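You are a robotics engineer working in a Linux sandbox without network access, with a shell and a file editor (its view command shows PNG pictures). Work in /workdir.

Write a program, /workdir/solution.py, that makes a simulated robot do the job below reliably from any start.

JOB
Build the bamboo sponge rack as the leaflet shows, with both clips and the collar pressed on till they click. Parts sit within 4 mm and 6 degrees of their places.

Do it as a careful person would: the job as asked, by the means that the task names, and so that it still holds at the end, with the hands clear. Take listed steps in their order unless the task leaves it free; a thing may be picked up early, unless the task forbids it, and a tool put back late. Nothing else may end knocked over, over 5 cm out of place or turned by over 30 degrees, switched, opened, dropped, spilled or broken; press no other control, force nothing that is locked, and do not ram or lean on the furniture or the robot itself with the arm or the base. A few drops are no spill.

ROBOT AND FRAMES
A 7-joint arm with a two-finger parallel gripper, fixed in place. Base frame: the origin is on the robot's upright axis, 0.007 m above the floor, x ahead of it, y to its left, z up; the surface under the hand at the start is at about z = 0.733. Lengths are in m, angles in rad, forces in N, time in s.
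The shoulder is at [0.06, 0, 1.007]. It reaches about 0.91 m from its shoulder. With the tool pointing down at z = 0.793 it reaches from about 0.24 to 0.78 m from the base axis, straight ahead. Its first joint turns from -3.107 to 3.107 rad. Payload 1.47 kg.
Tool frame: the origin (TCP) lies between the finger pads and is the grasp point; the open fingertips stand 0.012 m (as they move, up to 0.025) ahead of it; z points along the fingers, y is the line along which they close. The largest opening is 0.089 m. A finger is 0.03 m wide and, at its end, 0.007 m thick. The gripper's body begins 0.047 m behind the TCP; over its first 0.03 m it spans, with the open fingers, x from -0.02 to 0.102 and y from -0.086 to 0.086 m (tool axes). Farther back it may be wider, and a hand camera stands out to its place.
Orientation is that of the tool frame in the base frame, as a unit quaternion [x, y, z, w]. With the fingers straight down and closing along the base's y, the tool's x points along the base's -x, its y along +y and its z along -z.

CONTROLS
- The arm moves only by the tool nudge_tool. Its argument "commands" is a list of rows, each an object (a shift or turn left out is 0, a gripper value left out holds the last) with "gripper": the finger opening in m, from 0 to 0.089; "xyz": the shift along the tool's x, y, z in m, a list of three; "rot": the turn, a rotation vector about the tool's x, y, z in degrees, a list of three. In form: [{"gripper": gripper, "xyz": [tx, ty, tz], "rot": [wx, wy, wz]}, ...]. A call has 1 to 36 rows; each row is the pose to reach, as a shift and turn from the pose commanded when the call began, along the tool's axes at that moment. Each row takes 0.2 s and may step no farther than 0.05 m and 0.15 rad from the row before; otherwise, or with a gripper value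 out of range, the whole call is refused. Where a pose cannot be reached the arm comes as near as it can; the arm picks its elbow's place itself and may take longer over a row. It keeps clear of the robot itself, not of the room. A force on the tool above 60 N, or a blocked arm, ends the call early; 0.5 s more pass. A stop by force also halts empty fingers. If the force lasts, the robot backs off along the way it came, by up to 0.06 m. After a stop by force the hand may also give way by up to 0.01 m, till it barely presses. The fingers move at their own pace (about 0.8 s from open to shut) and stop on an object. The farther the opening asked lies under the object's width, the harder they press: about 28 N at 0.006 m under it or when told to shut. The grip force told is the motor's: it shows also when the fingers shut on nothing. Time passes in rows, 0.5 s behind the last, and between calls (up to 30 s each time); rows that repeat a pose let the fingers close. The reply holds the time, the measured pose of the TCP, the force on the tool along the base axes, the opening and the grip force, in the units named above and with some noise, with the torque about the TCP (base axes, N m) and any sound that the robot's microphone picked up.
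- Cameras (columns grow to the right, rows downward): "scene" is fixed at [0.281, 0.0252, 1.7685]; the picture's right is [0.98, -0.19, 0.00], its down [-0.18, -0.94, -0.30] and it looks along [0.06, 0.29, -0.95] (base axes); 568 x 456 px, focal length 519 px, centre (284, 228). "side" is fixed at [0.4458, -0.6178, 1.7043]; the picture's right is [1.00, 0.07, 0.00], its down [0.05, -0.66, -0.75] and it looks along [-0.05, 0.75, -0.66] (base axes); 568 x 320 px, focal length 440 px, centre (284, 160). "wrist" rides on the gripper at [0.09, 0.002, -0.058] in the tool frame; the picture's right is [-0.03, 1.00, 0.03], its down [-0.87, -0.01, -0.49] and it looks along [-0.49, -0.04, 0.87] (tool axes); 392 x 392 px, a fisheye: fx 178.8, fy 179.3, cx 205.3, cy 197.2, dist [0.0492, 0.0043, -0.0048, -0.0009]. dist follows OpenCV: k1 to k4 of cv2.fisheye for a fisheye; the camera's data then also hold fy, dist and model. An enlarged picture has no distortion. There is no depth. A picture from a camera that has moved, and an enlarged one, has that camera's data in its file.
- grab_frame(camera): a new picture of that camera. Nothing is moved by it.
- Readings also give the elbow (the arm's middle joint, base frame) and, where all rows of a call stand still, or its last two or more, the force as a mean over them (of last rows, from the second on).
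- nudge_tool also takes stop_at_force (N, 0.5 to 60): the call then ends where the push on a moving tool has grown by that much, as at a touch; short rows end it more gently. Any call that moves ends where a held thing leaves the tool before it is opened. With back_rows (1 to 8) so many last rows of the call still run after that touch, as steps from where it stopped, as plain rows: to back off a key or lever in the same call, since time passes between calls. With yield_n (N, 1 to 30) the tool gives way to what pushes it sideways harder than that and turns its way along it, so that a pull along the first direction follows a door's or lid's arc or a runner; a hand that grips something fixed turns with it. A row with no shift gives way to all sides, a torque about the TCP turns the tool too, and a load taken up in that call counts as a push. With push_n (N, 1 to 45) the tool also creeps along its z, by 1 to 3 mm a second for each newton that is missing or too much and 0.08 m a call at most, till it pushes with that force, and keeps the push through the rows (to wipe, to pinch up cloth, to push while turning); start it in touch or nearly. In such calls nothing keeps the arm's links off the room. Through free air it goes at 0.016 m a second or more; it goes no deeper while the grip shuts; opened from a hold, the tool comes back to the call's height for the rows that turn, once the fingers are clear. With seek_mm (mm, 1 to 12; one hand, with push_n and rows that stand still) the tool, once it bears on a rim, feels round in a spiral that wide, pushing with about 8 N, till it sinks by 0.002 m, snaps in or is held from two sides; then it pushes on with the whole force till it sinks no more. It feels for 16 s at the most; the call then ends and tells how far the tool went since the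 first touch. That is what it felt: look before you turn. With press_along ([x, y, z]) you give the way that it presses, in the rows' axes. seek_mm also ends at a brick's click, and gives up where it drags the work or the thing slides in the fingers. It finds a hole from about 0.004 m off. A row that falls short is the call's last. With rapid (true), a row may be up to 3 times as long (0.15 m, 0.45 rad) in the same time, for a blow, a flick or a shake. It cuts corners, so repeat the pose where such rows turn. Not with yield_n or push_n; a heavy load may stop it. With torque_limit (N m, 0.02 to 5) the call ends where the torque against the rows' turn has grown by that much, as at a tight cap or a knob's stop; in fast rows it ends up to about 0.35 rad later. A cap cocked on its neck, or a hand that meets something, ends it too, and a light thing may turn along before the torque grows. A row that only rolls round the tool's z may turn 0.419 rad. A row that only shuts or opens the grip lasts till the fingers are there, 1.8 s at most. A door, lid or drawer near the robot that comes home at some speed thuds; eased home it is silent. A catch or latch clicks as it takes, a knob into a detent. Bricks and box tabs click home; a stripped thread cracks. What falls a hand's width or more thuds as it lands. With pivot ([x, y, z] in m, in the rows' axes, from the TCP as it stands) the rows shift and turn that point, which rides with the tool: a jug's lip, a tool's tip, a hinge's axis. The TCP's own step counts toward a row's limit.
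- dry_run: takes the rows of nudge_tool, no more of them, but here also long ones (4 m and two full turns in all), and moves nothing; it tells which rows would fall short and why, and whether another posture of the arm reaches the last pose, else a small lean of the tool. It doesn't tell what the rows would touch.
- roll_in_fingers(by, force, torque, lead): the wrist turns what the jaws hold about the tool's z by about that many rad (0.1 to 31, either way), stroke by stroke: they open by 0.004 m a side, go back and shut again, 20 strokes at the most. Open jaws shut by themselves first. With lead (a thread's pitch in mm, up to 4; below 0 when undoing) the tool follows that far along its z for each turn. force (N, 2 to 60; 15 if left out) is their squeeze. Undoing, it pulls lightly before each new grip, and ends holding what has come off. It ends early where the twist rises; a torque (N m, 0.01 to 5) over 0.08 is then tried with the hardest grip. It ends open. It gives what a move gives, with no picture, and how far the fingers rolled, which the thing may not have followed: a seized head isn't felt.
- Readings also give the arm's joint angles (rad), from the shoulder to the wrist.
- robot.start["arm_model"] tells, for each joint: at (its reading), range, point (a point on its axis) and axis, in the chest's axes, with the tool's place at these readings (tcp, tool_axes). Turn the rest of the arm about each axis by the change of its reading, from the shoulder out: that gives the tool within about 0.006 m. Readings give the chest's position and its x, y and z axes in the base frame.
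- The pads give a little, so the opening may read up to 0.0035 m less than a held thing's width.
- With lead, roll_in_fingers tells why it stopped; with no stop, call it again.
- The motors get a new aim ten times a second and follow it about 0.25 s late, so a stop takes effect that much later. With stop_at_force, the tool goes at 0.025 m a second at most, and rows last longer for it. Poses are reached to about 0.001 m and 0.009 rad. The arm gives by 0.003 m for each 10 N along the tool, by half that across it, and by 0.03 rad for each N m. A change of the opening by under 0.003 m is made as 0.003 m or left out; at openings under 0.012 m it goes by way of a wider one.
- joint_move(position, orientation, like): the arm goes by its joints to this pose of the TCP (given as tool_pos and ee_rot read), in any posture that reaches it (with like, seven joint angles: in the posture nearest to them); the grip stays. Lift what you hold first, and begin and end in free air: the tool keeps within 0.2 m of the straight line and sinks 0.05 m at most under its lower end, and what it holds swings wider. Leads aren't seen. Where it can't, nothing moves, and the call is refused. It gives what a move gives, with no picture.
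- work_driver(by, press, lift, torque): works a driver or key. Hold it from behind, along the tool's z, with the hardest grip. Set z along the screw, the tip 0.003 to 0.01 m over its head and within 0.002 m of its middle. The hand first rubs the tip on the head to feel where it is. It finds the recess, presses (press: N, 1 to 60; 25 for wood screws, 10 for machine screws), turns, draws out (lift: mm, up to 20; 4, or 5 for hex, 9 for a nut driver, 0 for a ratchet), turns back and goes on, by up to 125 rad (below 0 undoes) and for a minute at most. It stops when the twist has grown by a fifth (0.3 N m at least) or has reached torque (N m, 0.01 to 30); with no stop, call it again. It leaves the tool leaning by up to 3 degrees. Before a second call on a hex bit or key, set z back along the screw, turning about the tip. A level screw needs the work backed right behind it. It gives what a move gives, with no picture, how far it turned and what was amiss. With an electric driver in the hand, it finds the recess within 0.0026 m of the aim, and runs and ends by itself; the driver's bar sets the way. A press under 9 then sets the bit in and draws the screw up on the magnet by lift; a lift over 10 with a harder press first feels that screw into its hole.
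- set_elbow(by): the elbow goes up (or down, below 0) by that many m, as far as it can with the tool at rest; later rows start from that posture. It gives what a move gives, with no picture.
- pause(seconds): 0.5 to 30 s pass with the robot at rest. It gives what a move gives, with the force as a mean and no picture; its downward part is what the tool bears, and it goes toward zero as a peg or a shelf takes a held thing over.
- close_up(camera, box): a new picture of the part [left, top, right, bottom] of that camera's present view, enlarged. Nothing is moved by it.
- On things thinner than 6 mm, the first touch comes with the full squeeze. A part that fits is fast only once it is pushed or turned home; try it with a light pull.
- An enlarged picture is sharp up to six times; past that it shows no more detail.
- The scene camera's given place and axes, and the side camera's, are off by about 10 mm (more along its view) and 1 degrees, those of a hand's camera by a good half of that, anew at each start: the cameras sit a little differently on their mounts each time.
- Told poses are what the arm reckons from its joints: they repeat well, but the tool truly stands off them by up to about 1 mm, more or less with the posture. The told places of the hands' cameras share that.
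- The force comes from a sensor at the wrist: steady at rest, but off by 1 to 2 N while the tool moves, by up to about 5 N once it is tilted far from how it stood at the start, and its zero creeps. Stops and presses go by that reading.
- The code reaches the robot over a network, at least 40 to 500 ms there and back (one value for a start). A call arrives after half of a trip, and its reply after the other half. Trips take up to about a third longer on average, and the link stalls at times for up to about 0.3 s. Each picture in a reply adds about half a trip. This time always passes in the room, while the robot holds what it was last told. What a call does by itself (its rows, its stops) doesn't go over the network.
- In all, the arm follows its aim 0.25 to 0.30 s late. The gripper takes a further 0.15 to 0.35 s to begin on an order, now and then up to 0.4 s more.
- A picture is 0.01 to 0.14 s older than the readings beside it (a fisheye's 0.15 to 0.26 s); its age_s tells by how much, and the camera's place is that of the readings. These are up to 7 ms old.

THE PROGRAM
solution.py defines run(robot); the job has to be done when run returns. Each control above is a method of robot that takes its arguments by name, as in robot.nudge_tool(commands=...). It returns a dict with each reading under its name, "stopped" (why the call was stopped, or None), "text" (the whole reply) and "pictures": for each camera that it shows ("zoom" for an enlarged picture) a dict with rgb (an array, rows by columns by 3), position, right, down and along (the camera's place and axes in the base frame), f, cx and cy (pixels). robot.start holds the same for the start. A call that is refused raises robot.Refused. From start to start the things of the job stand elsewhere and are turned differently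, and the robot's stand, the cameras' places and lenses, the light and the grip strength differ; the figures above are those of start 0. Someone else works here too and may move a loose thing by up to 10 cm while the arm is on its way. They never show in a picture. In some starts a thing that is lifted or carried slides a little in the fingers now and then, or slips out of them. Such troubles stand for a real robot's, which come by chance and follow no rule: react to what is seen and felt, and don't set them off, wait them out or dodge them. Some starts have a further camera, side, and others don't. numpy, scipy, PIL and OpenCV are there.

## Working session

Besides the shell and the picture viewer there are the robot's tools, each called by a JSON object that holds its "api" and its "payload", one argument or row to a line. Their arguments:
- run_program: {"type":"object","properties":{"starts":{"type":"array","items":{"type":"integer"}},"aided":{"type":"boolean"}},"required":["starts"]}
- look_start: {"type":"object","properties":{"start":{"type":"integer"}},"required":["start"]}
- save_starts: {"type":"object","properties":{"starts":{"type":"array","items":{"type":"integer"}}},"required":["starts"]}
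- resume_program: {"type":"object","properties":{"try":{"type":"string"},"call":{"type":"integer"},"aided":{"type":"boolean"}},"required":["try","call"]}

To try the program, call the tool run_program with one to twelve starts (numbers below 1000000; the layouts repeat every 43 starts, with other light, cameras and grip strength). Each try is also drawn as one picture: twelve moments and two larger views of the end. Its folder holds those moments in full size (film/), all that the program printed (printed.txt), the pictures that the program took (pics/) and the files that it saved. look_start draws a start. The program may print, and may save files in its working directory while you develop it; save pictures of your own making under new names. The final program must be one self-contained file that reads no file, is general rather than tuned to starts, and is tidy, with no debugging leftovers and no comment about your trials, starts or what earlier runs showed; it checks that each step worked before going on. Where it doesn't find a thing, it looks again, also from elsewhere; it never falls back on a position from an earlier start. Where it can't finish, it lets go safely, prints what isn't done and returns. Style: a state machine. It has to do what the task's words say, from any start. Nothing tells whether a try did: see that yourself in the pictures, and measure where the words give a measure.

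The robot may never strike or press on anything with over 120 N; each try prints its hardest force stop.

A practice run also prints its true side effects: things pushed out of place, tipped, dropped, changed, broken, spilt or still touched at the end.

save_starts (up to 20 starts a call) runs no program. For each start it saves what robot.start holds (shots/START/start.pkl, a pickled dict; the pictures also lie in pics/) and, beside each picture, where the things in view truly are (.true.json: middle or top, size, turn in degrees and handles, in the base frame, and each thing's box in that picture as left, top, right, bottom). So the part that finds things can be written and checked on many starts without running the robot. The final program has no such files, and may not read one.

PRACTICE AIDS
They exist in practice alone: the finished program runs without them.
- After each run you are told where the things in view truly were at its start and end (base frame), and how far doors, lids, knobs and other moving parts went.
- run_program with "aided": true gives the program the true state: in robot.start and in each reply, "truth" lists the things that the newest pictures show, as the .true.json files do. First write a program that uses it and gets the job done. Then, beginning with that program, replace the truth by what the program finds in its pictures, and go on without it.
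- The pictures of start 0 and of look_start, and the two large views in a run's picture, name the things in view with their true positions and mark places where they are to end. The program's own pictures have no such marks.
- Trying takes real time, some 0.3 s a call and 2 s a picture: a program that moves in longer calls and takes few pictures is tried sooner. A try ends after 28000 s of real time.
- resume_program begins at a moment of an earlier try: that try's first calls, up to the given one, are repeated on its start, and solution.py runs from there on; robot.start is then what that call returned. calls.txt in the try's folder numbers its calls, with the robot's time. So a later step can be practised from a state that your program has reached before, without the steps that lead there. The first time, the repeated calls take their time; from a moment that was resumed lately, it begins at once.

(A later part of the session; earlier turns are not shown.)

{"api": "run_program", "payload": {
  "starts": [20,21,22,23,24,25,26,27,28,29,30,31]
}}

```text
start 20: the program ran to its end; ended at 976 s after 748 calls; force stops 0; side effects: none; picture: runs/039_start20/film.png
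truly, at the start (base frame, m): end panel middle [0.583, 0.241, 0.814], turned 130.0 degrees; end panel middle [0.613, 0.205, 0.814], turned 130.0 degrees; slat middle [0.317, 0.488, 0.76], turned -140.0 degrees; slat middle [0.292, 0.518, 0.76], turned -140.0 degrees; slat middle [0.267, 0.548, 0.76], turned -140.0 degrees; slat middle [0.243, 0.578, 0.76], turned -140.0 degrees; cloth rail middle [0.127, 0.631, 0.752], turned -92.0 degrees; brush holder middle [0.735, 0.182, 0.793], turned -2.0 degrees; scourer holder middle [0.633, 0.105, 0.769], turned 129.0 degrees; rail clip middle [0.386, 0.215, 0.757], turned 31.0 degrees; rail clip middle [0.613, 0.34, 0.757], turned -166.0 degrees; brush collar middle [0.526, 0.006, 0.754], turned -179.0 degrees; rack base middle [0.425, 0.344, 0.764], turned -50.0 degrees; rack parts board middle [0.432, 0.35, 0.751], turned -50.0 degrees; rack leaflet middle [0.719, 0.492, 0.871], turned -42.0 degrees
truly, at the end (base frame, m): end panel middle [0.35, 0.435, 0.827], turned -50.0 degrees; end panel middle [0.451, 0.314, 0.827], turned -50.0 degrees; slat middle [0.393, 0.369, 0.804], turned 130.0 degrees; slat middle [0.413, 0.386, 0.804], turned 130.0 degrees; slat middle [0.373, 0.353, 0.804], turned 130.0 degrees; slat middle [0.353, 0.336, 0.804], turned 130.0 degrees; cloth rail middle [0.442, 0.409, 0.878], turned -50.0 degrees; brush holder middle [0.522, 0.29, 0.806], turned 56.0 degrees; scourer holder middle [0.461, 0.239, 0.782], turned 133.0 degrees; rail clip middle [0.392, 0.47, 0.893], turned 130.0 degrees; rail clip middle [0.493, 0.349, 0.893], turned 130.0 degrees; brush collar middle [0.522, 0.29, 0.851], turned -88.0 degrees
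Could not see that the part sits in its seat: the cloth rail is not in its seat.

start 21: the program ran to its end; ended at 900 s after 616 calls; force stops 0; side effects: none; picture: runs/039_start21/film.png
truly, at the start (base frame, m): end panel middle [0.664, 0.248, 0.825], turned 129.0 degrees; end panel middle [0.695, 0.211, 0.825], turned 129.0 degrees; slat middle [0.392, 0.512, 0.768], turned -141.0 degrees; slat middle [0.366, 0.543, 0.768], turned -141.0 degrees; slat middle [0.341, 0.575, 0.768], turned -141.0 degrees; slat middle [0.316, 0.606, 0.768], turned -141.0 degrees; cloth rail middle [0.201, 0.637, 0.761], turned -103.0 degrees; brush holder middle [0.764, 0.211, 0.803], turned -141.0 degrees; scourer holder middle [0.699, 0.103, 0.778], turned 123.0 degrees; rail clip middle [0.649, 0.382, 0.765], turned -51.0 degrees; rail clip middle [0.511, 0.141, 0.765], turned 155.0 degrees; brush collar middle [0.649, 0.049, 0.766], turned 11.0 degrees; rack base middle [0.502, 0.359, 0.773], turned -51.0 degrees; rack parts board middle [0.509, 0.365, 0.759], turned -51.0 degrees
truly, at the end (base frame, m): end panel middle [0.425, 0.456, 0.839], turned -51.0 degrees; end panel middle [0.527, 0.327, 0.839], turned -51.0 degrees; slat middle [0.49, 0.402, 0.814], turned 129.0 degrees; slat middle [0.469, 0.385, 0.814], turned 129.0 degrees; slat middle [0.448, 0.369, 0.814], turned 129.0 degrees; slat middle [0.427, 0.352, 0.814], turned 129.0 degrees; cloth rail middle [0.521, 0.427, 0.891], turned -51.0 degrees; brush holder middle [0.602, 0.301, 0.817], turned -162.0 degrees; scourer holder middle [0.537, 0.248, 0.791], turned 161.0 degrees; rail clip middle [0.572, 0.363, 0.907], turned -51.0 degrees; rail clip middle [0.469, 0.491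, 0.907], turned 129.0 degrees; brush collar middle [0.602, 0.301, 0.864], turned 29.0 degrees

start 22: the program ran to its end; ended at 881 s after 623 calls; force stops 0; side effects: none; picture: runs/039_start22/film.png
truly, at the start (base frame, m): end panel middle [0.573, 0.279, 0.807], turned 134.0 degrees; end panel middle [0.605, 0.246, 0.807], turned 134.0 degrees; slat middle [0.272, 0.517, 0.753], turned -132.0 degrees; slat middle [0.465, 0.534, 0.742], turned 134.0 degrees; slat middle [0.236, 0.564, 0.753], turned -136.0 degrees; slat middle [0.182, 0.72, 0.742], turned -126.0 degrees; cloth rail middle [0.181, 0.621, 0.751], turned -136.0 degrees; brush holder middle [0.696, 0.163, 0.787], turned -116.0 degrees; scourer holder middle [0.501, 0.115, 0.762], turned -103.0 degrees; rail clip middle [0.257, 0.356, 0.75], turned -128.0 degrees; rail clip middle [0.565, 0.383, 0.75], turned 169.0 degrees; brush collar middle [0.55, 0.072, 0.751], turned -111.0 degrees
truly, at the end (base frame, m): end panel middle [0.326, 0.457, 0.82], turned -46.0 degrees; end panel middle [0.435, 0.343, 0.82], turned -46.0 degrees; slat middle [0.393, 0.412, 0.797], turned -46.0 degrees; slat middle [0.374, 0.394, 0.797], turned 134.0 degrees; slat middle [0.356, 0.376, 0.797], turned 134.0 degrees; slat middle [0.337, 0.358, 0.797], turned 134.0 degrees; cloth rail middle [0.42, 0.438, 0.871], turned 134.0 degrees; brush holder middle [0.509, 0.324, 0.8], turned -89.0 degrees; scourer holder middle [0.451, 0.268, 0.775], turned -87.0 degrees; rail clip middle [0.366, 0.495, 0.886], turned -46.0 degrees; rail clip middle [0.475, 0.381, 0.886], turned 134.0 degrees; brush collar middle [0.509, 0.324, 0.845], turned -103.0 degrees

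start 23: the program ran to its end; ended at 1556 s after 1075 calls; force stops 0; side effects: none; picture: runs/039_start23/film.png
truly, at the start (base frame, m): end panel middle [0.554, -0.138, 0.819], turned 94.0 degrees; end panel middle [0.552, -0.163, 0.819], turned 96.0 degrees; slat middle [0.594, 0.193, 0.762], turned -92.0 degrees; slat middle [0.457, 0.294, 0.762], turned -174.0 degrees; slat middle [0.431, 0.484, 0.757], turned 154.0 degrees; slat middle [0.448, 0.375, 0.762], turned -174.0 degrees; cloth rail middle [0.444, 0.416, 0.76], turned -174.0 degrees; brush holder middle [0.639, -0.252, 0.797], turned -158.0 degrees; scourer holder middle [0.522, -0.29, 0.772], turned 0.0 degrees; rail clip middle [0.373, -0.127, 0.759], turned 57.0 degrees; rail clip middle [0.335, -0.222, 0.749], turned 180.0 degrees; brush collar middle [0.56, -0.201, 0.76], turned -12.0 degrees; rack base middle [0.47, 0.066, 0.767], turned -84.0 degrees; rack parts board middle [0.48, 0.067, 0.753], turned -84.0 degrees; rack leaflet middle [0.779, 0.063, 0.873], turned -81.0 degrees
truly, at the end (base frame, m): end panel middle [0.475, 0.026, 0.833], turned -84.0 degrees; end panel middle [0.458, 0.189, 0.833], turned -84.0 degrees; slat middle [0.431, 0.104, 0.808], turned -84.0 degrees; slat middle [0.484, 0.109, 0.808], turned 96.0 degrees; slat middle [0.404, 0.101, 0.808], turned 96.0 degrees; slat middle [0.457, 0.107, 0.808], turned 96.0 degrees; cloth rail middle [0.524, 0.113, 0.886], turned 96.0 degrees; brush holder middle [0.639, -0.252, 0.797], turned -158.0 degrees; scourer holder middle [0.522, -0.29, 0.772], turned 0.0 degrees; rail clip middle [0.373, -0.127, 0.759], turned 57.0 degrees; rail clip middle [0.494, -0.226, 0.761], turned -176.0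 degrees; brush collar middle [0.56, -0.201, 0.76], turned -12.0 degrees
Could not bring it over its goal: the arm was held up.
Could not line it up with its seat and let it in: the rail clip does not go in.
Could not go over the part and look at it: the rail clip is no longer there.
Not done: a rail clip is not in its place.
Not done: a rail clip is not in its place.
Not done: a scourer holder is not in its place.
Not done: a brush holder is not in its place.
Not done: a brush collar is not in its place.

start 24: the program ran to its end; ended at 818 s after 681 calls; force stops 0; side effects: none; picture: runs/039_start24/film.png
truly, at the start (base frame, m): end panel middle [0.62, 0.232, 0.829], turned 135.0 degrees; end panel middle [0.642, 0.21, 0.829], turned 137.0 degrees; slat middle [0.311, 0.471, 0.77], turned -135.0 degrees; slat middle [0.281, 0.5, 0.77], turned -135.0 degrees; slat middle [0.251, 0.53, 0.77], turned -135.0 degrees; slat middle [0.222, 0.559, 0.77], turned -135.0 degrees; cloth rail middle [0.11, 0.581, 0.763], turned -76.0 degrees; brush holder middle [0.416, 0.158, 0.807], turned 158.0 degrees; scourer holder middle [0.491, 0.084, 0.78], turned 36.0 degrees; rail clip middle [0.627, 0.319, 0.767], turned -38.0 degrees; rail clip middle [0.625, 0.061, 0.767], turned -60.0 degrees; brush collar middle [0.594, -0.01, 0.768], turned -27.0 degrees; rack base middle [0.441, 0.327, 0.775], turned -45.0 degrees; rack parts board middle [0.448, 0.334, 0.762], turned -45.0 degrees
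truly, at the end (base frame, m): end panel middle [0.351, 0.417, 0.843], turned -45.0 degrees; end panel middle [0.47, 0.298, 0.843], turned -45.0 degrees; slat middle [0.424, 0.37, 0.818], turned -45.0 degrees; slat middle [0.403, 0.351, 0.818], turned 135.0 degrees; slat middle [0.384, 0.331, 0.818], turned 135.0 degrees; slat middle [0.364, 0.311, 0.818], turned 135.0 degrees; cloth rail middle [0.452, 0.399, 0.898], turned -45.0 degrees; brush holder middle [0.551, 0.279, 0.821], turned -158.0 degrees; scourer holder middle [0.49, 0.218, 0.794], turned 61.0 degrees; rail clip middle [0.512, 0.339, 0.914], turned 135.0 degrees; rail clip middle [0.392, 0.459, 0.914], turned -45.0 degrees; brush collar middle [0.551, 0.279, 0.869], turned 23.0 degrees
Could not take the part and lift it: the rail clip did not come up.

start 25: the program ran to its end; ended at 953 s after 646 calls; force stops 0; side effects: none; picture: runs/039_start25/film.png
truly, at the start (base frame, m): end panel middle [0.547, -0.208, 0.817], turned 91.0 degrees; end panel middle [0.545, -0.278, 0.817], turned 89.0 degrees; slat middle [0.493, 0.159, 0.762], turned -179.0 degrees; slat middle [0.492, 0.198, 0.762], turned -179.0 degrees; slat middle [0.491, 0.238, 0.762], turned -179.0 degrees; slat middle [0.49, 0.277, 0.762], turned -179.0 degrees; cloth rail middle [0.533, 0.399, 0.755], turned -133.0 degrees; brush holder middle [0.595, -0.362, 0.796], turned -37.0 degrees; scourer holder middle [0.499, -0.348, 0.771], turned 51.0 degrees; rail clip middle [0.615, -0.128, 0.759], turned -20.0 degrees; rail clip middle [0.419, -0.337, 0.759], turned 125.0 degrees; brush collar middle [0.354, -0.386, 0.756], turned 116.0 degrees; rack base middle [0.487, -0.025, 0.767], turned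 -89.0 degrees; rack parts board middle [0.496, -0.025, 0.753], turned -89.0 degrees; rack leaflet middle [0.823, -0.097, 0.873], turned -80.0 degrees
truly, at the end (base frame, m): end panel middle [0.485, 0.095, 0.831], turned -89.0 degrees; end panel middle [0.489, -0.065, 0.831], turned -89.0 degrees; slat middle [0.504, 0.015, 0.807], turned -89.0 degrees; slat middle [0.478, 0.015, 0.807], turned 91.0 degrees; slat middle [0.451, 0.014, 0.807], turned 91.0 degrees; slat middle [0.425, 0.014, 0.807], turned 91.0 degrees; cloth rail middle [0.543, 0.016, 0.882], turned -89.0 degrees; brush holder middle [0.53, -0.13, 0.809], turned -47.0 degrees; scourer holder middle [0.449, -0.132, 0.785], turned 35.0 degrees; rail clip middle [0.541, 0.097, 0.898], turned 91.0 degrees; rail clip middle [0.544, -0.064, 0.898], turned 91.0 degrees; brush collar middle [0.53, -0.13, 0.855], turned -159.0 degrees

start 26: the program ran to its end; ended at 968 s after 698 calls; force stops 0; side effects: none; picture: runs/039_start26/film.png
truly, at the start (base frame, m): end panel middle [0.526, -0.26, 0.815], turned 90.0 degrees; end panel middle [0.517, -0.288, 0.815], turned 87.0 degrees; slat middle [0.617, 0.087, 0.761], turned -114.0 degrees; slat middle [0.491, 0.175, 0.761], turned 178.0 degrees; slat middle [0.494, 0.198, 0.761], turned 177.0 degrees; slat middle [0.496, 0.236, 0.761], turned 177.0 degrees; cloth rail middle [0.557, 0.309, 0.754], turned -169.0 degrees; brush holder middle [0.607, -0.329, 0.795], turned -119.0 degrees; scourer holder middle [0.496, -0.397, 0.77], turned -28.0 degrees; rail clip middle [0.345, -0.074, 0.758], turned -155.0 degrees; rail clip middle [0.39, -0.238, 0.758], turned 112.0 degrees; brush collar middle [0.4, -0.388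, 0.759], turned -141.0 degrees; rack base middle [0.472, -0.06, 0.766], turned -93.0 degrees; rack parts board middle [0.481, -0.06, 0.753], turned -93.0 degrees; rack leaflet middle [0.807, -0.041, 0.872], turned -97.0 degrees
truly, at the end (base frame, m): end panel middle [0.471, -0.099, 0.828], turned -93.0 degrees; end panel middle [0.478, 0.059, 0.828], turned -93.0 degrees; slat middle [0.492, -0.021, 0.805], turned -93.0 degrees; slat middle [0.466, -0.019, 0.805], turned 87.0 degrees; slat middle [0.44, -0.019, 0.805], turned 87.0 degrees; slat middle [0.414, -0.017, 0.805], turned 87.0 degrees; cloth rail middle [0.529, -0.023, 0.879], turned 87.0 degrees; brush holder middle [0.508, -0.165, 0.808], turned -145.0 degrees; scourer holder middle [0.428, -0.162, 0.783], turned 35.0 degrees; rail clip middle [0.533, 0.056, 0.894], turned -93.0 degrees; rail clip middle [0.525, -0.101, 0.894], turned 87.0 degrees; brush collar middle [0.508, -0.165, 0.852], turned -87.0 degrees; rack base middle [0.473, -0.06, 0.766], turned -93.0 degrees; rack parts board middle [0.482, -0.06, 0.753], turned -93.0 degrees

start 27: the program ran to its end; ended at 1090 s after 679 calls; force stops 0; side effects: none; picture: runs/039_start27/film.png
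truly, at the start (base frame, m): end panel middle [0.637, 0.228, 0.819], turned 132.0 degrees; end panel middle [0.67, 0.191, 0.819], turned 132.0 degrees; slat middle [0.339, 0.481, 0.76], turned -138.0 degrees; slat middle [0.311, 0.512, 0.76], turned -138.0 degrees; slat middle [0.283, 0.543, 0.76], turned -138.0 degrees; slat middle [0.255, 0.574, 0.76], turned -138.0 degrees; cloth rail middle [0.217, 0.664, 0.753], turned -97.0 degrees; brush holder middle [0.71, 0.157, 0.796], turned 114.0 degrees; scourer holder middle [0.58, 0.418, 0.77], turned -147.0 degrees; rail clip middle [0.581, 0.019, 0.757], turned 65.0 degrees; rail clip middle [0.342, 0.258, 0.757], turned -37.0 degrees; brush collar middle [0.656, 0.084, 0.758], turned 95.0 degrees; rack base middle [0.462, 0.331, 0.765], turned -48.0 degrees; rack parts board middle [0.47, 0.338, 0.751], turned -48.0 degrees
truly, at the end (base frame, m): end panel middle [0.377, 0.426, 0.833], turned -48.0 degrees; end panel middle [0.491, 0.301, 0.833], turned -48.0 degrees; slat middle [0.448, 0.375, 0.808], turned 132.0 degrees; slat middle [0.427, 0.357, 0.808], turned 132.0 degrees; slat middle [0.406, 0.338, 0.808], turned 132.0 degrees; slat middle [0.385, 0.32, 0.808], turned 132.0 degrees; cloth rail middle [0.217, 0.664, 0.753], turned -98.0 degrees; brush holder middle [0.71, 0.157, 0.796], turned 114.0 degrees; scourer holder middle [0.581, 0.418, 0.77], turned -147.0 degrees; rail clip middle [0.581, 0.019, 0.757], turned 65.0 degrees; rail clip middle [0.342, 0.258, 0.757], turned -37.0 degrees; brush collar middle [0.656, 0.084, 0.758], turned 95.0 degrees
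Could not plan the next move: no cloth rail is to be had.
Could not plan the next move: no cloth rail is to be had.
Could not plan the next move: no cloth rail is to be had.
Could not plan the next move: no cloth rail is to be had.
Not done: a cloth rail is not in its place.
Not done: a rail clip is not in its place.
Not done: a rail clip is not in its place.
Not done: a scourer holder is not in its place.
Not done: a brush holder is not in its place.
Not done: a brush collar is not in its place.

start 28: the program ran to its end; ended at 877 s after 749 calls; force stops 0; side effects: none; picture: runs/039_start28/film.png
truly, at the start (base frame, m): end panel middle [0.502, -0.261, 0.816], turned 83.0 degrees; end panel middle [0.496, -0.308, 0.816], turned 83.0 degrees; slat middle [0.499, 0.105, 0.76], turned 173.0 degrees; slat middle [0.504, 0.144, 0.76], turned 173.0 degrees; slat middle [0.409, 0.214, 0.76], turned 171.0 degrees; slat middle [0.513, 0.222, 0.76], turned 173.0 degrees; cloth rail middle [0.452, 0.325, 0.747], turned 161.0 degrees; brush holder middle [0.524, -0.401, 0.795], turned 173.0 degrees; scourer holder middle [0.431, -0.372, 0.77], turned -16.0 degrees; rail clip middle [0.46, -0.431, 0.758], turned -95.0 degrees; rail clip middle [0.349, -0.103, 0.758], turned -28.0 degrees; brush collar middle [0.312, -0.396, 0.759], turned -139.0 degrees; rack base middle [0.468, -0.074, 0.765], turned -97.0 degrees; rack parts board middle [0.477, -0.075, 0.752], turned -97.0 degrees; rack leaflet middle [0.763, -0.175, 0.872], turned -91.0 degrees
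truly, at the end (base frame, m): end panel middle [0.483, 0.045, 0.829], turned -97.0 degrees; end panel middle [0.464, -0.113, 0.829], turned -97.0 degrees; slat middle [0.491, -0.037, 0.805], turned -97.0 degrees; slat middle [0.465, -0.033, 0.805], turned 83.0 degrees; slat middle [0.439, -0.03, 0.805], turned 83.0 degrees; slat middle [0.413, -0.027, 0.805], turned 83.0 degrees; cloth rail middle [0.528, -0.041, 0.88], turned 83.0 degrees; brush holder middle [0.496, -0.183, 0.808], turned 177.0 degrees; scourer holder middle [0.416, -0.173, 0.783], turned 23.0 degrees; rail clip middle [0.519, -0.12, 0.895], turned -97.0 degrees; rail clip middle [0.538, 0.038, 0.895], turned 83.0 degrees; brush collar middle [0.496, -0.183, 0.853], turned -73.0 degrees
Could not take the part and lift it: the slat did not come up.

start 29: the program ran to its end; ended at 960 s after 605 calls; force stops 0; side effects: none; picture: runs/039_start29/film.png
truly, at the start (base frame, m): end panel middle [0.508, 0.374, 0.827], turned 141.0 degrees; end panel middle [0.546, 0.344, 0.827], turned 141.0 degrees; slat middle [0.396, 0.58, 0.77], turned -30.0 degrees; slat middle [0.153, 0.596, 0.77], turned -129.0 degrees; slat middle [0.122, 0.621, 0.77], turned -129.0 degrees; slat middle [0.09, 0.646, 0.77], turned -129.0 degrees; cloth rail middle [0.012, 0.709, 0.757], turned 47.0 degrees; brush holder middle [0.579, 0.273, 0.805], turned 159.0 degrees; scourer holder middle [0.537, 0.208, 0.78], turned -167.0 degrees; rail clip middle [0.508, 0.44, 0.767], turned -138.0 degrees; rail clip middle [0.456, 0.216, 0.767], turned -26.0 degrees; brush collar middle [0.29, 0.291, 0.764], turned 11.0 degrees; rack base middle [0.325, 0.446, 0.775], turned -39.0 degrees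; rack parts board middle [0.331, 0.453, 0.761], turned -39.0 degrees
truly, at the end (base frame, m): end panel middle [0.229, 0.523, 0.84], turned -39.0 degrees; end panel middle [0.357, 0.421, 0.84], turned -39.0 degrees; slat middle [0.304, 0.486, 0.816], turned -39.0 degrees; slat middle [0.287, 0.465, 0.816], turned 141.0 degrees; slat middle [0.271, 0.444, 0.816], turned 141.0 degrees; slat middle [0.254, 0.423, 0.816], turned 141.0 degrees; cloth rail middle [0.329, 0.516, 0.893], turned -39.0 degrees; brush holder middle [0.436, 0.411, 0.818], turned 170.0 degrees; scourer holder middle [0.384, 0.346, 0.793], turned -142.0 degrees; rail clip middle [0.393, 0.465, 0.909], turned -39.0 degrees; rail clip middle [0.265, 0.568, 0.909], turned -39.0 degrees; brush collar middle [0.436, 0.411, 0.865], turned -107.0 degrees

start 30: the program ran to its end; ended at 893 s after 669 calls; force stops 0; side effects: none; picture: runs/039_start30/film.png
truly, at the start (base frame, m): end panel middle [0.543, 0.239, 0.819], turned 129.0 degrees; end panel middle [0.573, 0.201, 0.819], turned 129.0 degrees; slat middle [0.267, 0.505, 0.761], turned -141.0 degrees; slat middle [0.241, 0.537, 0.761], turned -141.0 degrees; slat middle [0.213, 0.547, 0.761], turned -142.0 degrees; slat middle [0.266, 0.627, 0.761], turned -146.0 degrees; cloth rail middle [0.087, 0.6, 0.757], turned -59.0 degrees; brush holder middle [0.472, 0.063, 0.797], turned 160.0 degrees; scourer holder middle [0.583, 0.112, 0.771], turned 4.0 degrees; rail clip middle [0.547, 0.372, 0.759], turned 88.0 degrees; rail clip middle [0.358, 0.187, 0.759], turned 58.0 degrees; brush collar middle [0.507, -0.018, 0.759], turned -123.0 degrees; rack base middle [0.378, 0.351, 0.766], turned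 -51.0 degrees; rack parts board middle [0.386, 0.357, 0.753], turned -51.0 degrees
truly, at the end (base frame, m): end panel middle [0.3, 0.448, 0.833], turned -51.0 degrees; end panel middle [0.404, 0.319, 0.833], turned -51.0 degrees; slat middle [0.366, 0.395, 0.808], turned 129.0 degrees; slat middle [0.324, 0.36, 0.808], turned 129.0 degrees; slat middle [0.302, 0.344, 0.808], turned 129.0 degrees; slat middle [0.345, 0.377, 0.808], turned 129.0 degrees; cloth rail middle [0.397, 0.42, 0.886], turned -51.0 degrees; brush holder middle [0.48, 0.292, 0.811], turned -158.0 degrees; scourer holder middle [0.414, 0.24, 0.785], turned 41.0 degrees; rail clip middle [0.449, 0.355, 0.902], turned 130.0 degrees; rail clip middle [0.345, 0.484, 0.902], turned 129.0 degrees; brush collar middle [0.48, 0.292, 0.858], turned -56.0 degrees

start 31: the program ran to its end; ended at 1122 s after 695 calls; force stops 0; side effects: none; picture: runs/039_start31/film.png
truly, at the start (base frame, m): end panel middle [0.551, -0.164, 0.82], turned 95.0 degrees; end panel middle [0.556, -0.214, 0.82], turned 95.0 degrees; slat middle [0.467, 0.219, 0.761], turned -175.0 degrees; slat middle [0.464, 0.261, 0.761], turned -175.0 degrees; slat middle [0.46, 0.302, 0.761], turned -175.0 degrees; slat middle [0.456, 0.344, 0.761], turned -175.0 degrees; cloth rail middle [0.432, 0.424, 0.747], turned -175.0 degrees; brush holder middle [0.629, -0.307, 0.797], turned 63.0 degrees; scourer holder middle [0.528, -0.327, 0.771], turned 54.0 degrees; rail clip middle [0.356, -0.195, 0.758], turned 178.0 degrees; rail clip middle [0.634, -0.09, 0.758], turned -46.0 degrees; brush collar middle [0.384, -0.285, 0.759], turned -74.0 degrees; rack base middle [0.474, 0.024, 0.766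], turned -85.0 degrees; rack parts board middle [0.484, 0.025, 0.752], turned -85.0 degrees; rack leaflet middle [0.78, 0.049, 0.871], turned -86.0 degrees
truly, at the end (base frame, m): end panel middle [0.463, 0.152, 0.834], turned -85.0 degrees; end panel middle [0.479, -0.018, 0.834], turned -85.0 degrees; slat middle [0.489, 0.068, 0.809], turned 95.0 degrees; slat middle [0.461, 0.066, 0.809], turned 95.0 degrees; slat middle [0.433, 0.063, 0.809], turned 95.0 degrees; slat middle [0.406, 0.061, 0.809], turned 95.0 degrees; cloth rail middle [0.53, 0.072, 0.888], turned 95.0 degrees; brush holder middle [0.528, -0.083, 0.811], turned 57.0 degrees; scourer holder middle [0.441, -0.091, 0.785], turned 97.0 degrees; rail clip middle [0.537, -0.012, 0.905], turned -85.0 degrees; rail clip middle [0.522, 0.157, 0.905], turned -85.0 degrees; brush collar middle [0.528, -0.083, 0.86], turned -18.0 degrees
Could not take the part and lift it: the fingers met something at the cloth rail.
```

View /workdir/runs/039_start27/film.png

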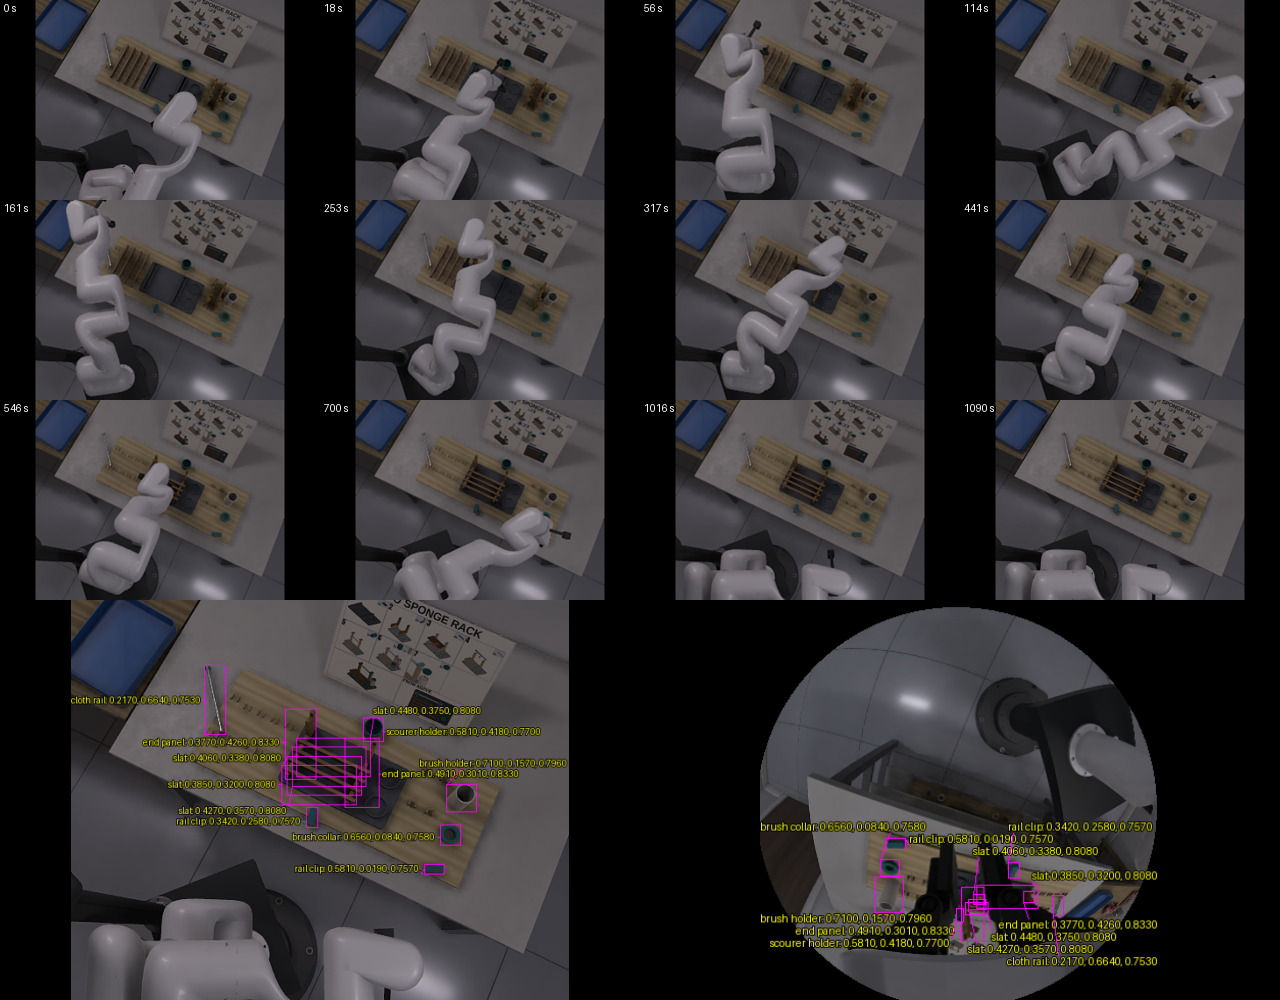

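```bash
cd /workdir; ls runs/039_start23 runs/039_start23/film; ls runs/039_start23/pics | wc -l; ls runs/039_start23/pics | tail -4; grep -n -i -E "left the tool|heard" runs/039_start23/calls.txt | cut -c1-200; head -c 1200 runs/039_start23/calls.txt
```

```text
runs/039_start23:
calls.txt
film
film.png
pics
printed.txt
solution.py

runs/039_start23/film:
00_0s.png
01_32s.png
02_104s.png
03_189s.png
04_272s.png
05_379s.png
06_530s.png
07_725s.png
08_947s.png
09_1172s.png
10_1376s.png
11_1556s.png
1068
997_zoom.json
997_zoom.png
998_zoom.json
998_zoom.png
1 0.1 s grab_frame
2 0.1 s grab_frame
3 3.0 s joint_move
4 4.1 s pause
5 4.1 s close_up
6 5.6 s close_up
7 8.7 s joint_move
8 9.8 s pause
9 9.8 s close_up
10 9.9 s close_up
11 10.0 s close_up
12 10.1 s close_up
13 13.9 s joint_move
14 14.9 s pause
15 15.0 s close_up
16 15.1 s close_up
17 15.2 s close_up
18 15.3 s close_up
19 18.6 s joint_move
20 19.6 s pause
21 19.7 s close_up
22 19.8 s close_up
23 19.9 s close_up
24 20.0 s close_up
25 23.4 s nudge_tool
26 23.5 s close_up
27 26.8 s nudge_tool
28 26.8 s close_up
29 29.9 s nudge_tool
30 32.4 s joint_move
31 33.5 s pause
32 33.5 s close_up
33 34.8 s close_up
34 34.9 s close_up
35 35.0 s close_up
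36 35.1 s close_up
37 35.8 s close_up
38 36.0 s close_up
39 36.1 s close_up
40 36.2 s close_up
41 36.3 s close_up
42 36.4 s close_up
43 36.5 s close_up
44 40.5 s joint_move
45 41.5 s pause
46 41.6 s close_up
47 41.7 s close_up
48 41.8 s close_up
49 41.9 s close_up
50 44.6 s joint_move
51 45.6 s pause
52 45.7 s close_up
53 45.8 s close_up
54 45.9 s close_up
55 46.0 s close_up
56 48.1 s joint_move
57 49.2 s pause
58 49.2 s close_up
59 49.3 s close_up
60 49.4 s close_up
61 49.5 s close_up
62 82.3 s nudge_tool
63 86.7 s joint_move
64 92.9 s nudge_
```

View /workdir/runs/039_start23/film.png

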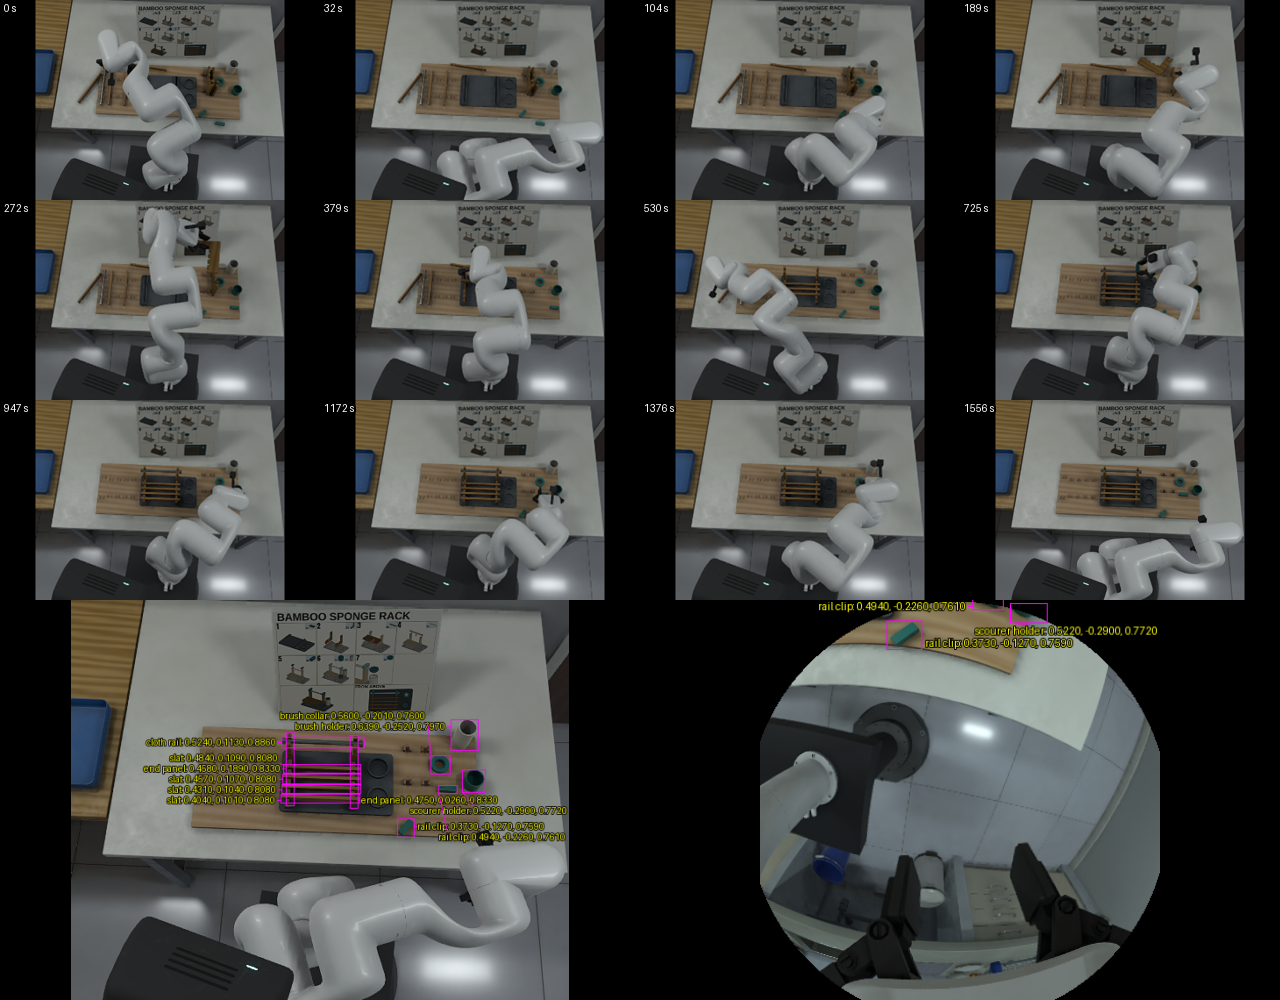

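```bash
cd /workdir && cat src/f_find.py; awk '{print $1,$2,substr($4,1,1)}' runs/039_start23/calls.txt | sed -n '960,1010p' | tr '\n' ';'
```

```text
# --------------------------------------------------------------------------------- finding things

class Chart:
    """A view's edges, sorted by direction, and its colours, laid out on a level plane about a cell."""

    def __init__(self, view, shape, cell, half, grain):
        self.view, self.shape, self.cell, self.grain = view, shape, cell, grain
        self.half, self.border = np.ceil(np.divide(half, grain)).astype(int), int(1.3 * shape.radius / grain)
        reach = self.half + self.border
        xs, ys = [(np.arange(-2 * n, 2 * n + 2) - 0.5) * grain / 2 for n in reach]
        spots = carry(cell, np.stack([*np.meshgrid(xs, ys), np.zeros((len(ys), len(xs)))], -1))
        self.pixels = view.project(spots).astype(np.float32)
        du, dv = [cv2.remap(slope, self.pixels, None, cv2.INTER_LINEAR) for slope in view.slopes]
        rise = np.sqrt((du ** 2 + dv ** 2).sum(2))
        rise = np.maximum(rise - 0.8 * view.faint, 0) * (rise > 0.7 * cv2.dilate(rise, np.ones((3, 3))))
        gy, gx = [du * d[..., :1] + dv * d[..., 1:] for d in np.gradient(self.pixels, axis=(0, 1))]
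        double = np.arctan2(2 * (gx * gy).sum(2), (gx ** 2 - gy ** 2).sum(2))
        self.edges = []
        for k in range(12):
            layer = rise / (rise + view.faint) * np.clip(4 * np.cos(double - k * np.pi / 6) - 2.5, 0, 1)
            layer = cv2.dilate(layer.astype(np.float32), np.ones((2, 2)))[1::2, 1::2]
            self.edges.append((100 * (layer - 0.5 * cv2.blur(layer, (7, 7)))).astype(np.int16))

    def match(self, tint, attitudes, count):
        """The best few (score, pose) of a shape whose origin lies in the cell, in any of the attitudes."""
        colour = np.int16(100 * cv2.remap(self.view.tinted(tint), self.pixels[::2, ::2], None, cv2.INTER_LINEAR))
        eye = carry(inverse(self.cell), self.view.eye)
        columns, rows = 2 * self.half + 1
        best, which = np.full((rows, columns), -1, np.float32), np.zeros((rows, columns), int)

        def flat(points):
            return (eye[:2] + (points - eye)[:, :2] * eye[2] / (eye[2] - points[:, 2:])) / self.grain

        def mean_under(spots, layers):
            total = np.zeros((rows, columns), np.int16)
            spots = np.clip(np.round(spots).astype(int), -self.border, self.border) + self.border
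            for (u, v), layer in zip(spots.tolist(), layers):
                total += layer[v:v + rows, u:u + columns]
            return total * np.float32(0.01 / len(spots))

        body = 0.85 * self.shape.skin[:20]
        for number, attitude in enumerate(attitudes):
            points, tangents, _ = self.shape.edges_from(carry(inverse(attitude), eye))
            spots = flat(carry(attitude, points))
            ways = flat(carry(attitude, points + MM * tangents)) - spots
            bins = np.round(np.arctan2(ways[:, 0], -ways[:, 1]) * 12 / np.pi).astype(int) % 12
            shares = np.cumsum((np.bincount(bins)[bins] + 3.0) ** -0.6)
            some = np.searchsorted(shares, (np.arange(80) + 0.5) / 80 * shares[-1])
            score = mean_under(spots[some], [self.edges[k] for k in bins[some]])
            score *= np.minimum(1, 0.1 + 1.3 * mean_under(flat(carry(attitude, body)), itertools.repeat(colour)))
            which[score > best] = number
            np.maximum(best, score, out=best)
        peaks = np.argwhere((best == cv2.dilate(best, np.ones((7, 7)))) & (best > 0.08))
        peaks = sorted(peaks.tolist(), key=lambda peak: -best[peak[0], peak[1]])[:count]
        return [(best[v, u], self.cell @ shifted(attitudes[which[v, u]], [*((u, v) - self.half) * self.grain, 0]))
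                for v, u in peaks]


class Traces:
    """How far each spot of a view is, for each direction, from an edge of a tint that nothing known accounts for."""

    CELL = 2 * MM

    def __init__(self, view, tint, known, screen, level):
        self.view, self.front = view, inverse(view.camera).astype(np.float32)
        self.cell = self.CELL * view.focal * view.camera[2, 2] / (level - view.eye[2])
        du, dv = [slope - cv2.GaussianBlur(slope, (0, 0), 3) for slope in view.slopes]
        rise = np.sqrt((du ** 2 + dv ** 2).sum(2))
        crest = (rise > 0.02 + 2 * view.faint) & (rise > 0.7 * cv2.dilate(rise, np.ones((7, 7))))
        rows, columns = np.nonzero(crest & (cv2.dilate(view.tinted(tint), np.ones((5, 5))) > 0.5))
        du, dv, pixels = du[rows, columns], dv[rows, columns], np.c_[columns, rows]
        double = np.arctan2(2 * (du * dv).sum(1), (du ** 2 - dv ** 2).sum(1))
        rays = np.c_[(pixels - view.centre) / view.focal, np.ones(len(pixels))] @ view.camera[:3, :3].T
        ground = view.eye + rays * (level - view.eye[2]) / np.minimum(rays[:, 2:], -0.1)
        strange = KDTree(view.project(known)).query(pixels)[0] > 1 + 0.9 * self.cell
        strange &= ~Solid.union([screen, view.blind]).hides(ground, view.eye)
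        columns, rows = (pixels / self.cell).astype(int).T + 1
        self.far = np.ones((12, *(np.divide(rise.shape, self.cell).astype(int) + 3)), np.float32)
        for k, layer in enumerate(self.far):
            some = strange & (np.cos(double - k * np.pi / 6) > 0.88)
            layer[rows[some], columns[some]] = 0
            layer[1:-1, 1:-1] = self.CELL * cv2.distanceTransform(layer[1:-1, 1:-1].astype(np.uint8), cv2.DIST_L2, 3)

    def score(self, samples, poses, width):
        """For each pose, the share of a shape's edge samples that lie within about a width of such edges."""
        (points, tangents, *faces), radii = samples
        turns, shifts = np.split(self.front[:3] @ poses, [3], axis=2)
        (x, y, z), (dx, dy, dz) = (turns @ points + shifts).swapaxes(0, 1), (turns @ tangents).swapaxes(0, 1)
        facing = np.minimum(*[(turns * shifts).sum(1) @ face + (face * points).sum(0) for face in faces]) <= 0
        normal = np.arctan2(dx * z - x * dz, y * dz - dy * z)
        sides = x + radii * np.cos(normal), y + radii * np.sin(normal)
        columns, rows = [np.clip((side / z * self.view.focal + middle) / self.cell + 1, 0, size - 1).astype(np.int16)
                         for side, middle, size in zip(sides, self.view.centre.tolist(), self.far.shape[:0:-1])]
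        far = np.minimum(self.far[np.rint(normal * (12 / np.pi)).astype(np.int16) % 12, rows, columns], 1)
        return (facing / (1 + (far / width) ** 2)).sum(1) / (facing.sum(1) + 1)


def rummage(shape, traces, spots, floor):
    """Poses of a shape near the spots, in any attitude, that account for the traces; the best come first."""
    random = np.random.default_rng(0)
    samples = shape.samples(48)
    size = np.abs(shape.corners).max(0)
    levers = np.hypot(size[[1, 2, 0]], size[[2, 0, 1]])

    def poses_of(positions, turns):
        poses = np.tile(np.eye(4, dtype=np.float32), (len(positions), 1, 1))
        poses[:, :3, :3], poses[:, :3, 3] = turns.as_matrix(), positions
        return poses

    def score(poses, width):
        sunk = np.maximum(floor - poses[:, 2, 3] - (poses[:, 2, :3] @ shape.skin[:50].T).min(1), 0)
        return sum(trace.score(samples, poses, float(width)) ** 2 for trace in traces) - 20 * sunk

    wide = 0.002 + 0.08 * shape.radius
    for width in (2 * wide, wide):
        spots = random.choice(spots, 40000) + random.normal(0, width, (40000, 3))
        poses = poses_of(spots, Rotation.random(len(spots), random))
        poses = poses[np.argsort(-score(poses, width))[:2000]]
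        spots = poses[:, :3, 3]
    for width, count in zip(np.geomspace(wide, Traces.CELL, 40), np.geomspace(2000, 100, 40).astype(int)):
        steps = random.normal(0, width, (count, 10000 // count, 6)) * random.integers(0, 2, (count, 10000 // count, 6))
        steps[:, 0] = 0
        turns = Rotation.from_rotvec(steps[..., 3:].reshape(-1, 3) / levers)
        pivots = random.choice(shape.points, len(turns))
        moves = poses_of(steps[..., :3].reshape(-1, 3) + pivots - turns.apply(pivots), turns)
        trials = poses[:count, None] @ moves.reshape(count, -1, 4, 4)
        scores = score(trials.reshape(-1, 4, 4), width).reshape(count, -1)
        poses = trials[np.arange(count), scores.argmax(1)][np.argsort(-scores.max(1))]
    while len(poses):
        yield pose(poses[0, :3, 3], turn_of(poses[0]))
        apart = np.linalg.norm(poses[:, :3, 3] - poses[0, :3, 3], axis=1)
        poses = poses[apart + np.abs(np.abs(poses[0, :3, :3].T @ poses[:, :3, :3]) @ size - size).max(1) > 1.5 * wide]


def yawed(turn, degrees):
    return [pose(turn=np.radians(angle) * Z) @ pose(turn=turn) for angle in degrees]


def along_sight(view, frame):
    """Axes for shifts: two level ones, and the line of sight scaled to a rise of one."""
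    sight = view.eye - frame[:3, 3]
    return np.array([X, Y, sight / sight[2]]).T


def find_fixture(view, shape, tint, guess, half, degrees, heights, grain):
    """The best pose and fit of a large level thing within `half` metres of the guess."""
    shifts = along_sight(view, guess)
    leads = []
    for height in heights:
        chart = Chart(view, shape, shifted(guess, height * shifts[:, 2]), (half, half), grain)
        leads += chart.match(tint, yawed(0 * X, degrees), 2)
    fits = []
    for _, lead in sorted(leads, key=lambda lead: -lead[0])[:4]:
        spread = np.array([grain, grain, 0.015 * distance(view.camera, lead), 0.012, 0.012, 0.015])
        lead, _ = fit_pose(shape, lead, [view], spread, shifts=along_sight(view, lead), tries=60)
        fits.append(fit_pose(shape, lead, [view], spread * [0.5, 0.5, 0.5, 1, 1, 0.5], shifts=along_sight(view, lead)))
    return max(fits, key=lambda found: found[1].support, default=(guess, Fit(None, 0.0, 0)))


def find_fingers(view, shape):
    """The pose and fit of the fingers in a view whose camera is not yet calibrated."""
    axes, spread = view.camera[:3, :3], [0.003, 0.003, 0.005, 0.01, 0.01, 0.01]
    offsets = itertools.product((-8, 0, 8), (-8, 0, 8), range(-36, 37, 12))
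    leads = [fit_pose(shape, shifted(view.tool, axes @ offset * MM), [view], spread, shifts=axes, tries=60)
             for offset in offsets]
    return fit_pose(shape, max(leads, key=lambda lead: lead[1].support * lead[1].count)[0], [view], spread, shifts=axes)


def levelled(frame):
    return pose(frame[:3, 3], np.arctan2(frame[1, 0], frame[0, 0]) * Z)


def calibrate(bases, hands):
    """The rack's pose, the parts' scale, the wrist camera's error and the misfit in pixels.

    `bases` holds (view, pose of the base as fitted at the usual scale), `hands` (view, fingers' shape, fitted pose).
    """
    shape = base_shape().done(USUAL_SCALE)
    guess = levelled(bases[0][1])

    def rack(values):
        return guess @ pose(values[:3], values[3] * Z)

    def misses(values):
        sized = rack(values) @ np.diag([1 + values[4]] * 3 + [1])
        out = [values[5:8] / 0.004, values[8:11] / 0.008]
        for view, points, fitted, true in ([(view, shape.points[::10], at, sized) for view, at in bases]
                                           + [(view, hand.points[::2], at, view.tool) for view, hand, at in hands]):
            seen = view.project(carry(fitted, points))
            front = inverse(view.camera @ pose(values[5:8], values[8:11]))
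            out.append((view.pixels(carry(front @ true, points)) - seen)[view.holds(seen)].ravel())
        return np.concatenate(out)

    solved = least_squares(misses, np.zeros(11), x_scale=0.01)
    values = solved.x
    return rack(values), USUAL_SCALE * (1 + values[4]), pose(values[5:8], values[8:11]), float(np.std(solved.fun))


960 1360.0 c;961 1361.8 j;962 1363.6 n;963 1365.6 j;964 1371.4 n;965 1371.4 c;966 1372.1 c;967 1372.2 c;968 1372.4 c;969 1375.5 j;970 1377.1 n;971 1379.2 j;972 1385.0 n;973 1385.1 c;974 1385.8 c;975 1385.9 c;976 1386.1 c;977 1387.9 j;978 1389.7 n;979 1391.8 j;980 1397.6 n;981 1397.7 c;982 1398.4 c;983 1398.5 c;984 1398.7 c;985 1402.6 j;986 1405.2 n;987 1407.2 j;988 1413.1 n;989 1413.2 c;990 1413.8 c;991 1413.9 c;992 1414.2 c;993 1416.0 j;994 1417.7 n;995 1419.8 j;996 1425.7 n;997 1425.7 c;998 1426.4 c;999 1426.5 c;1000 1426.7 c;1001 1430.0 j;1002 1431.8 n;1003 1433.8 j;1004 1439.7 n;1005 1439.8 c;1006 1440.4 c;1007 1440.5 c;1008 1440.8 c;1009 1442.8 j;1010 1444.5 n;
```

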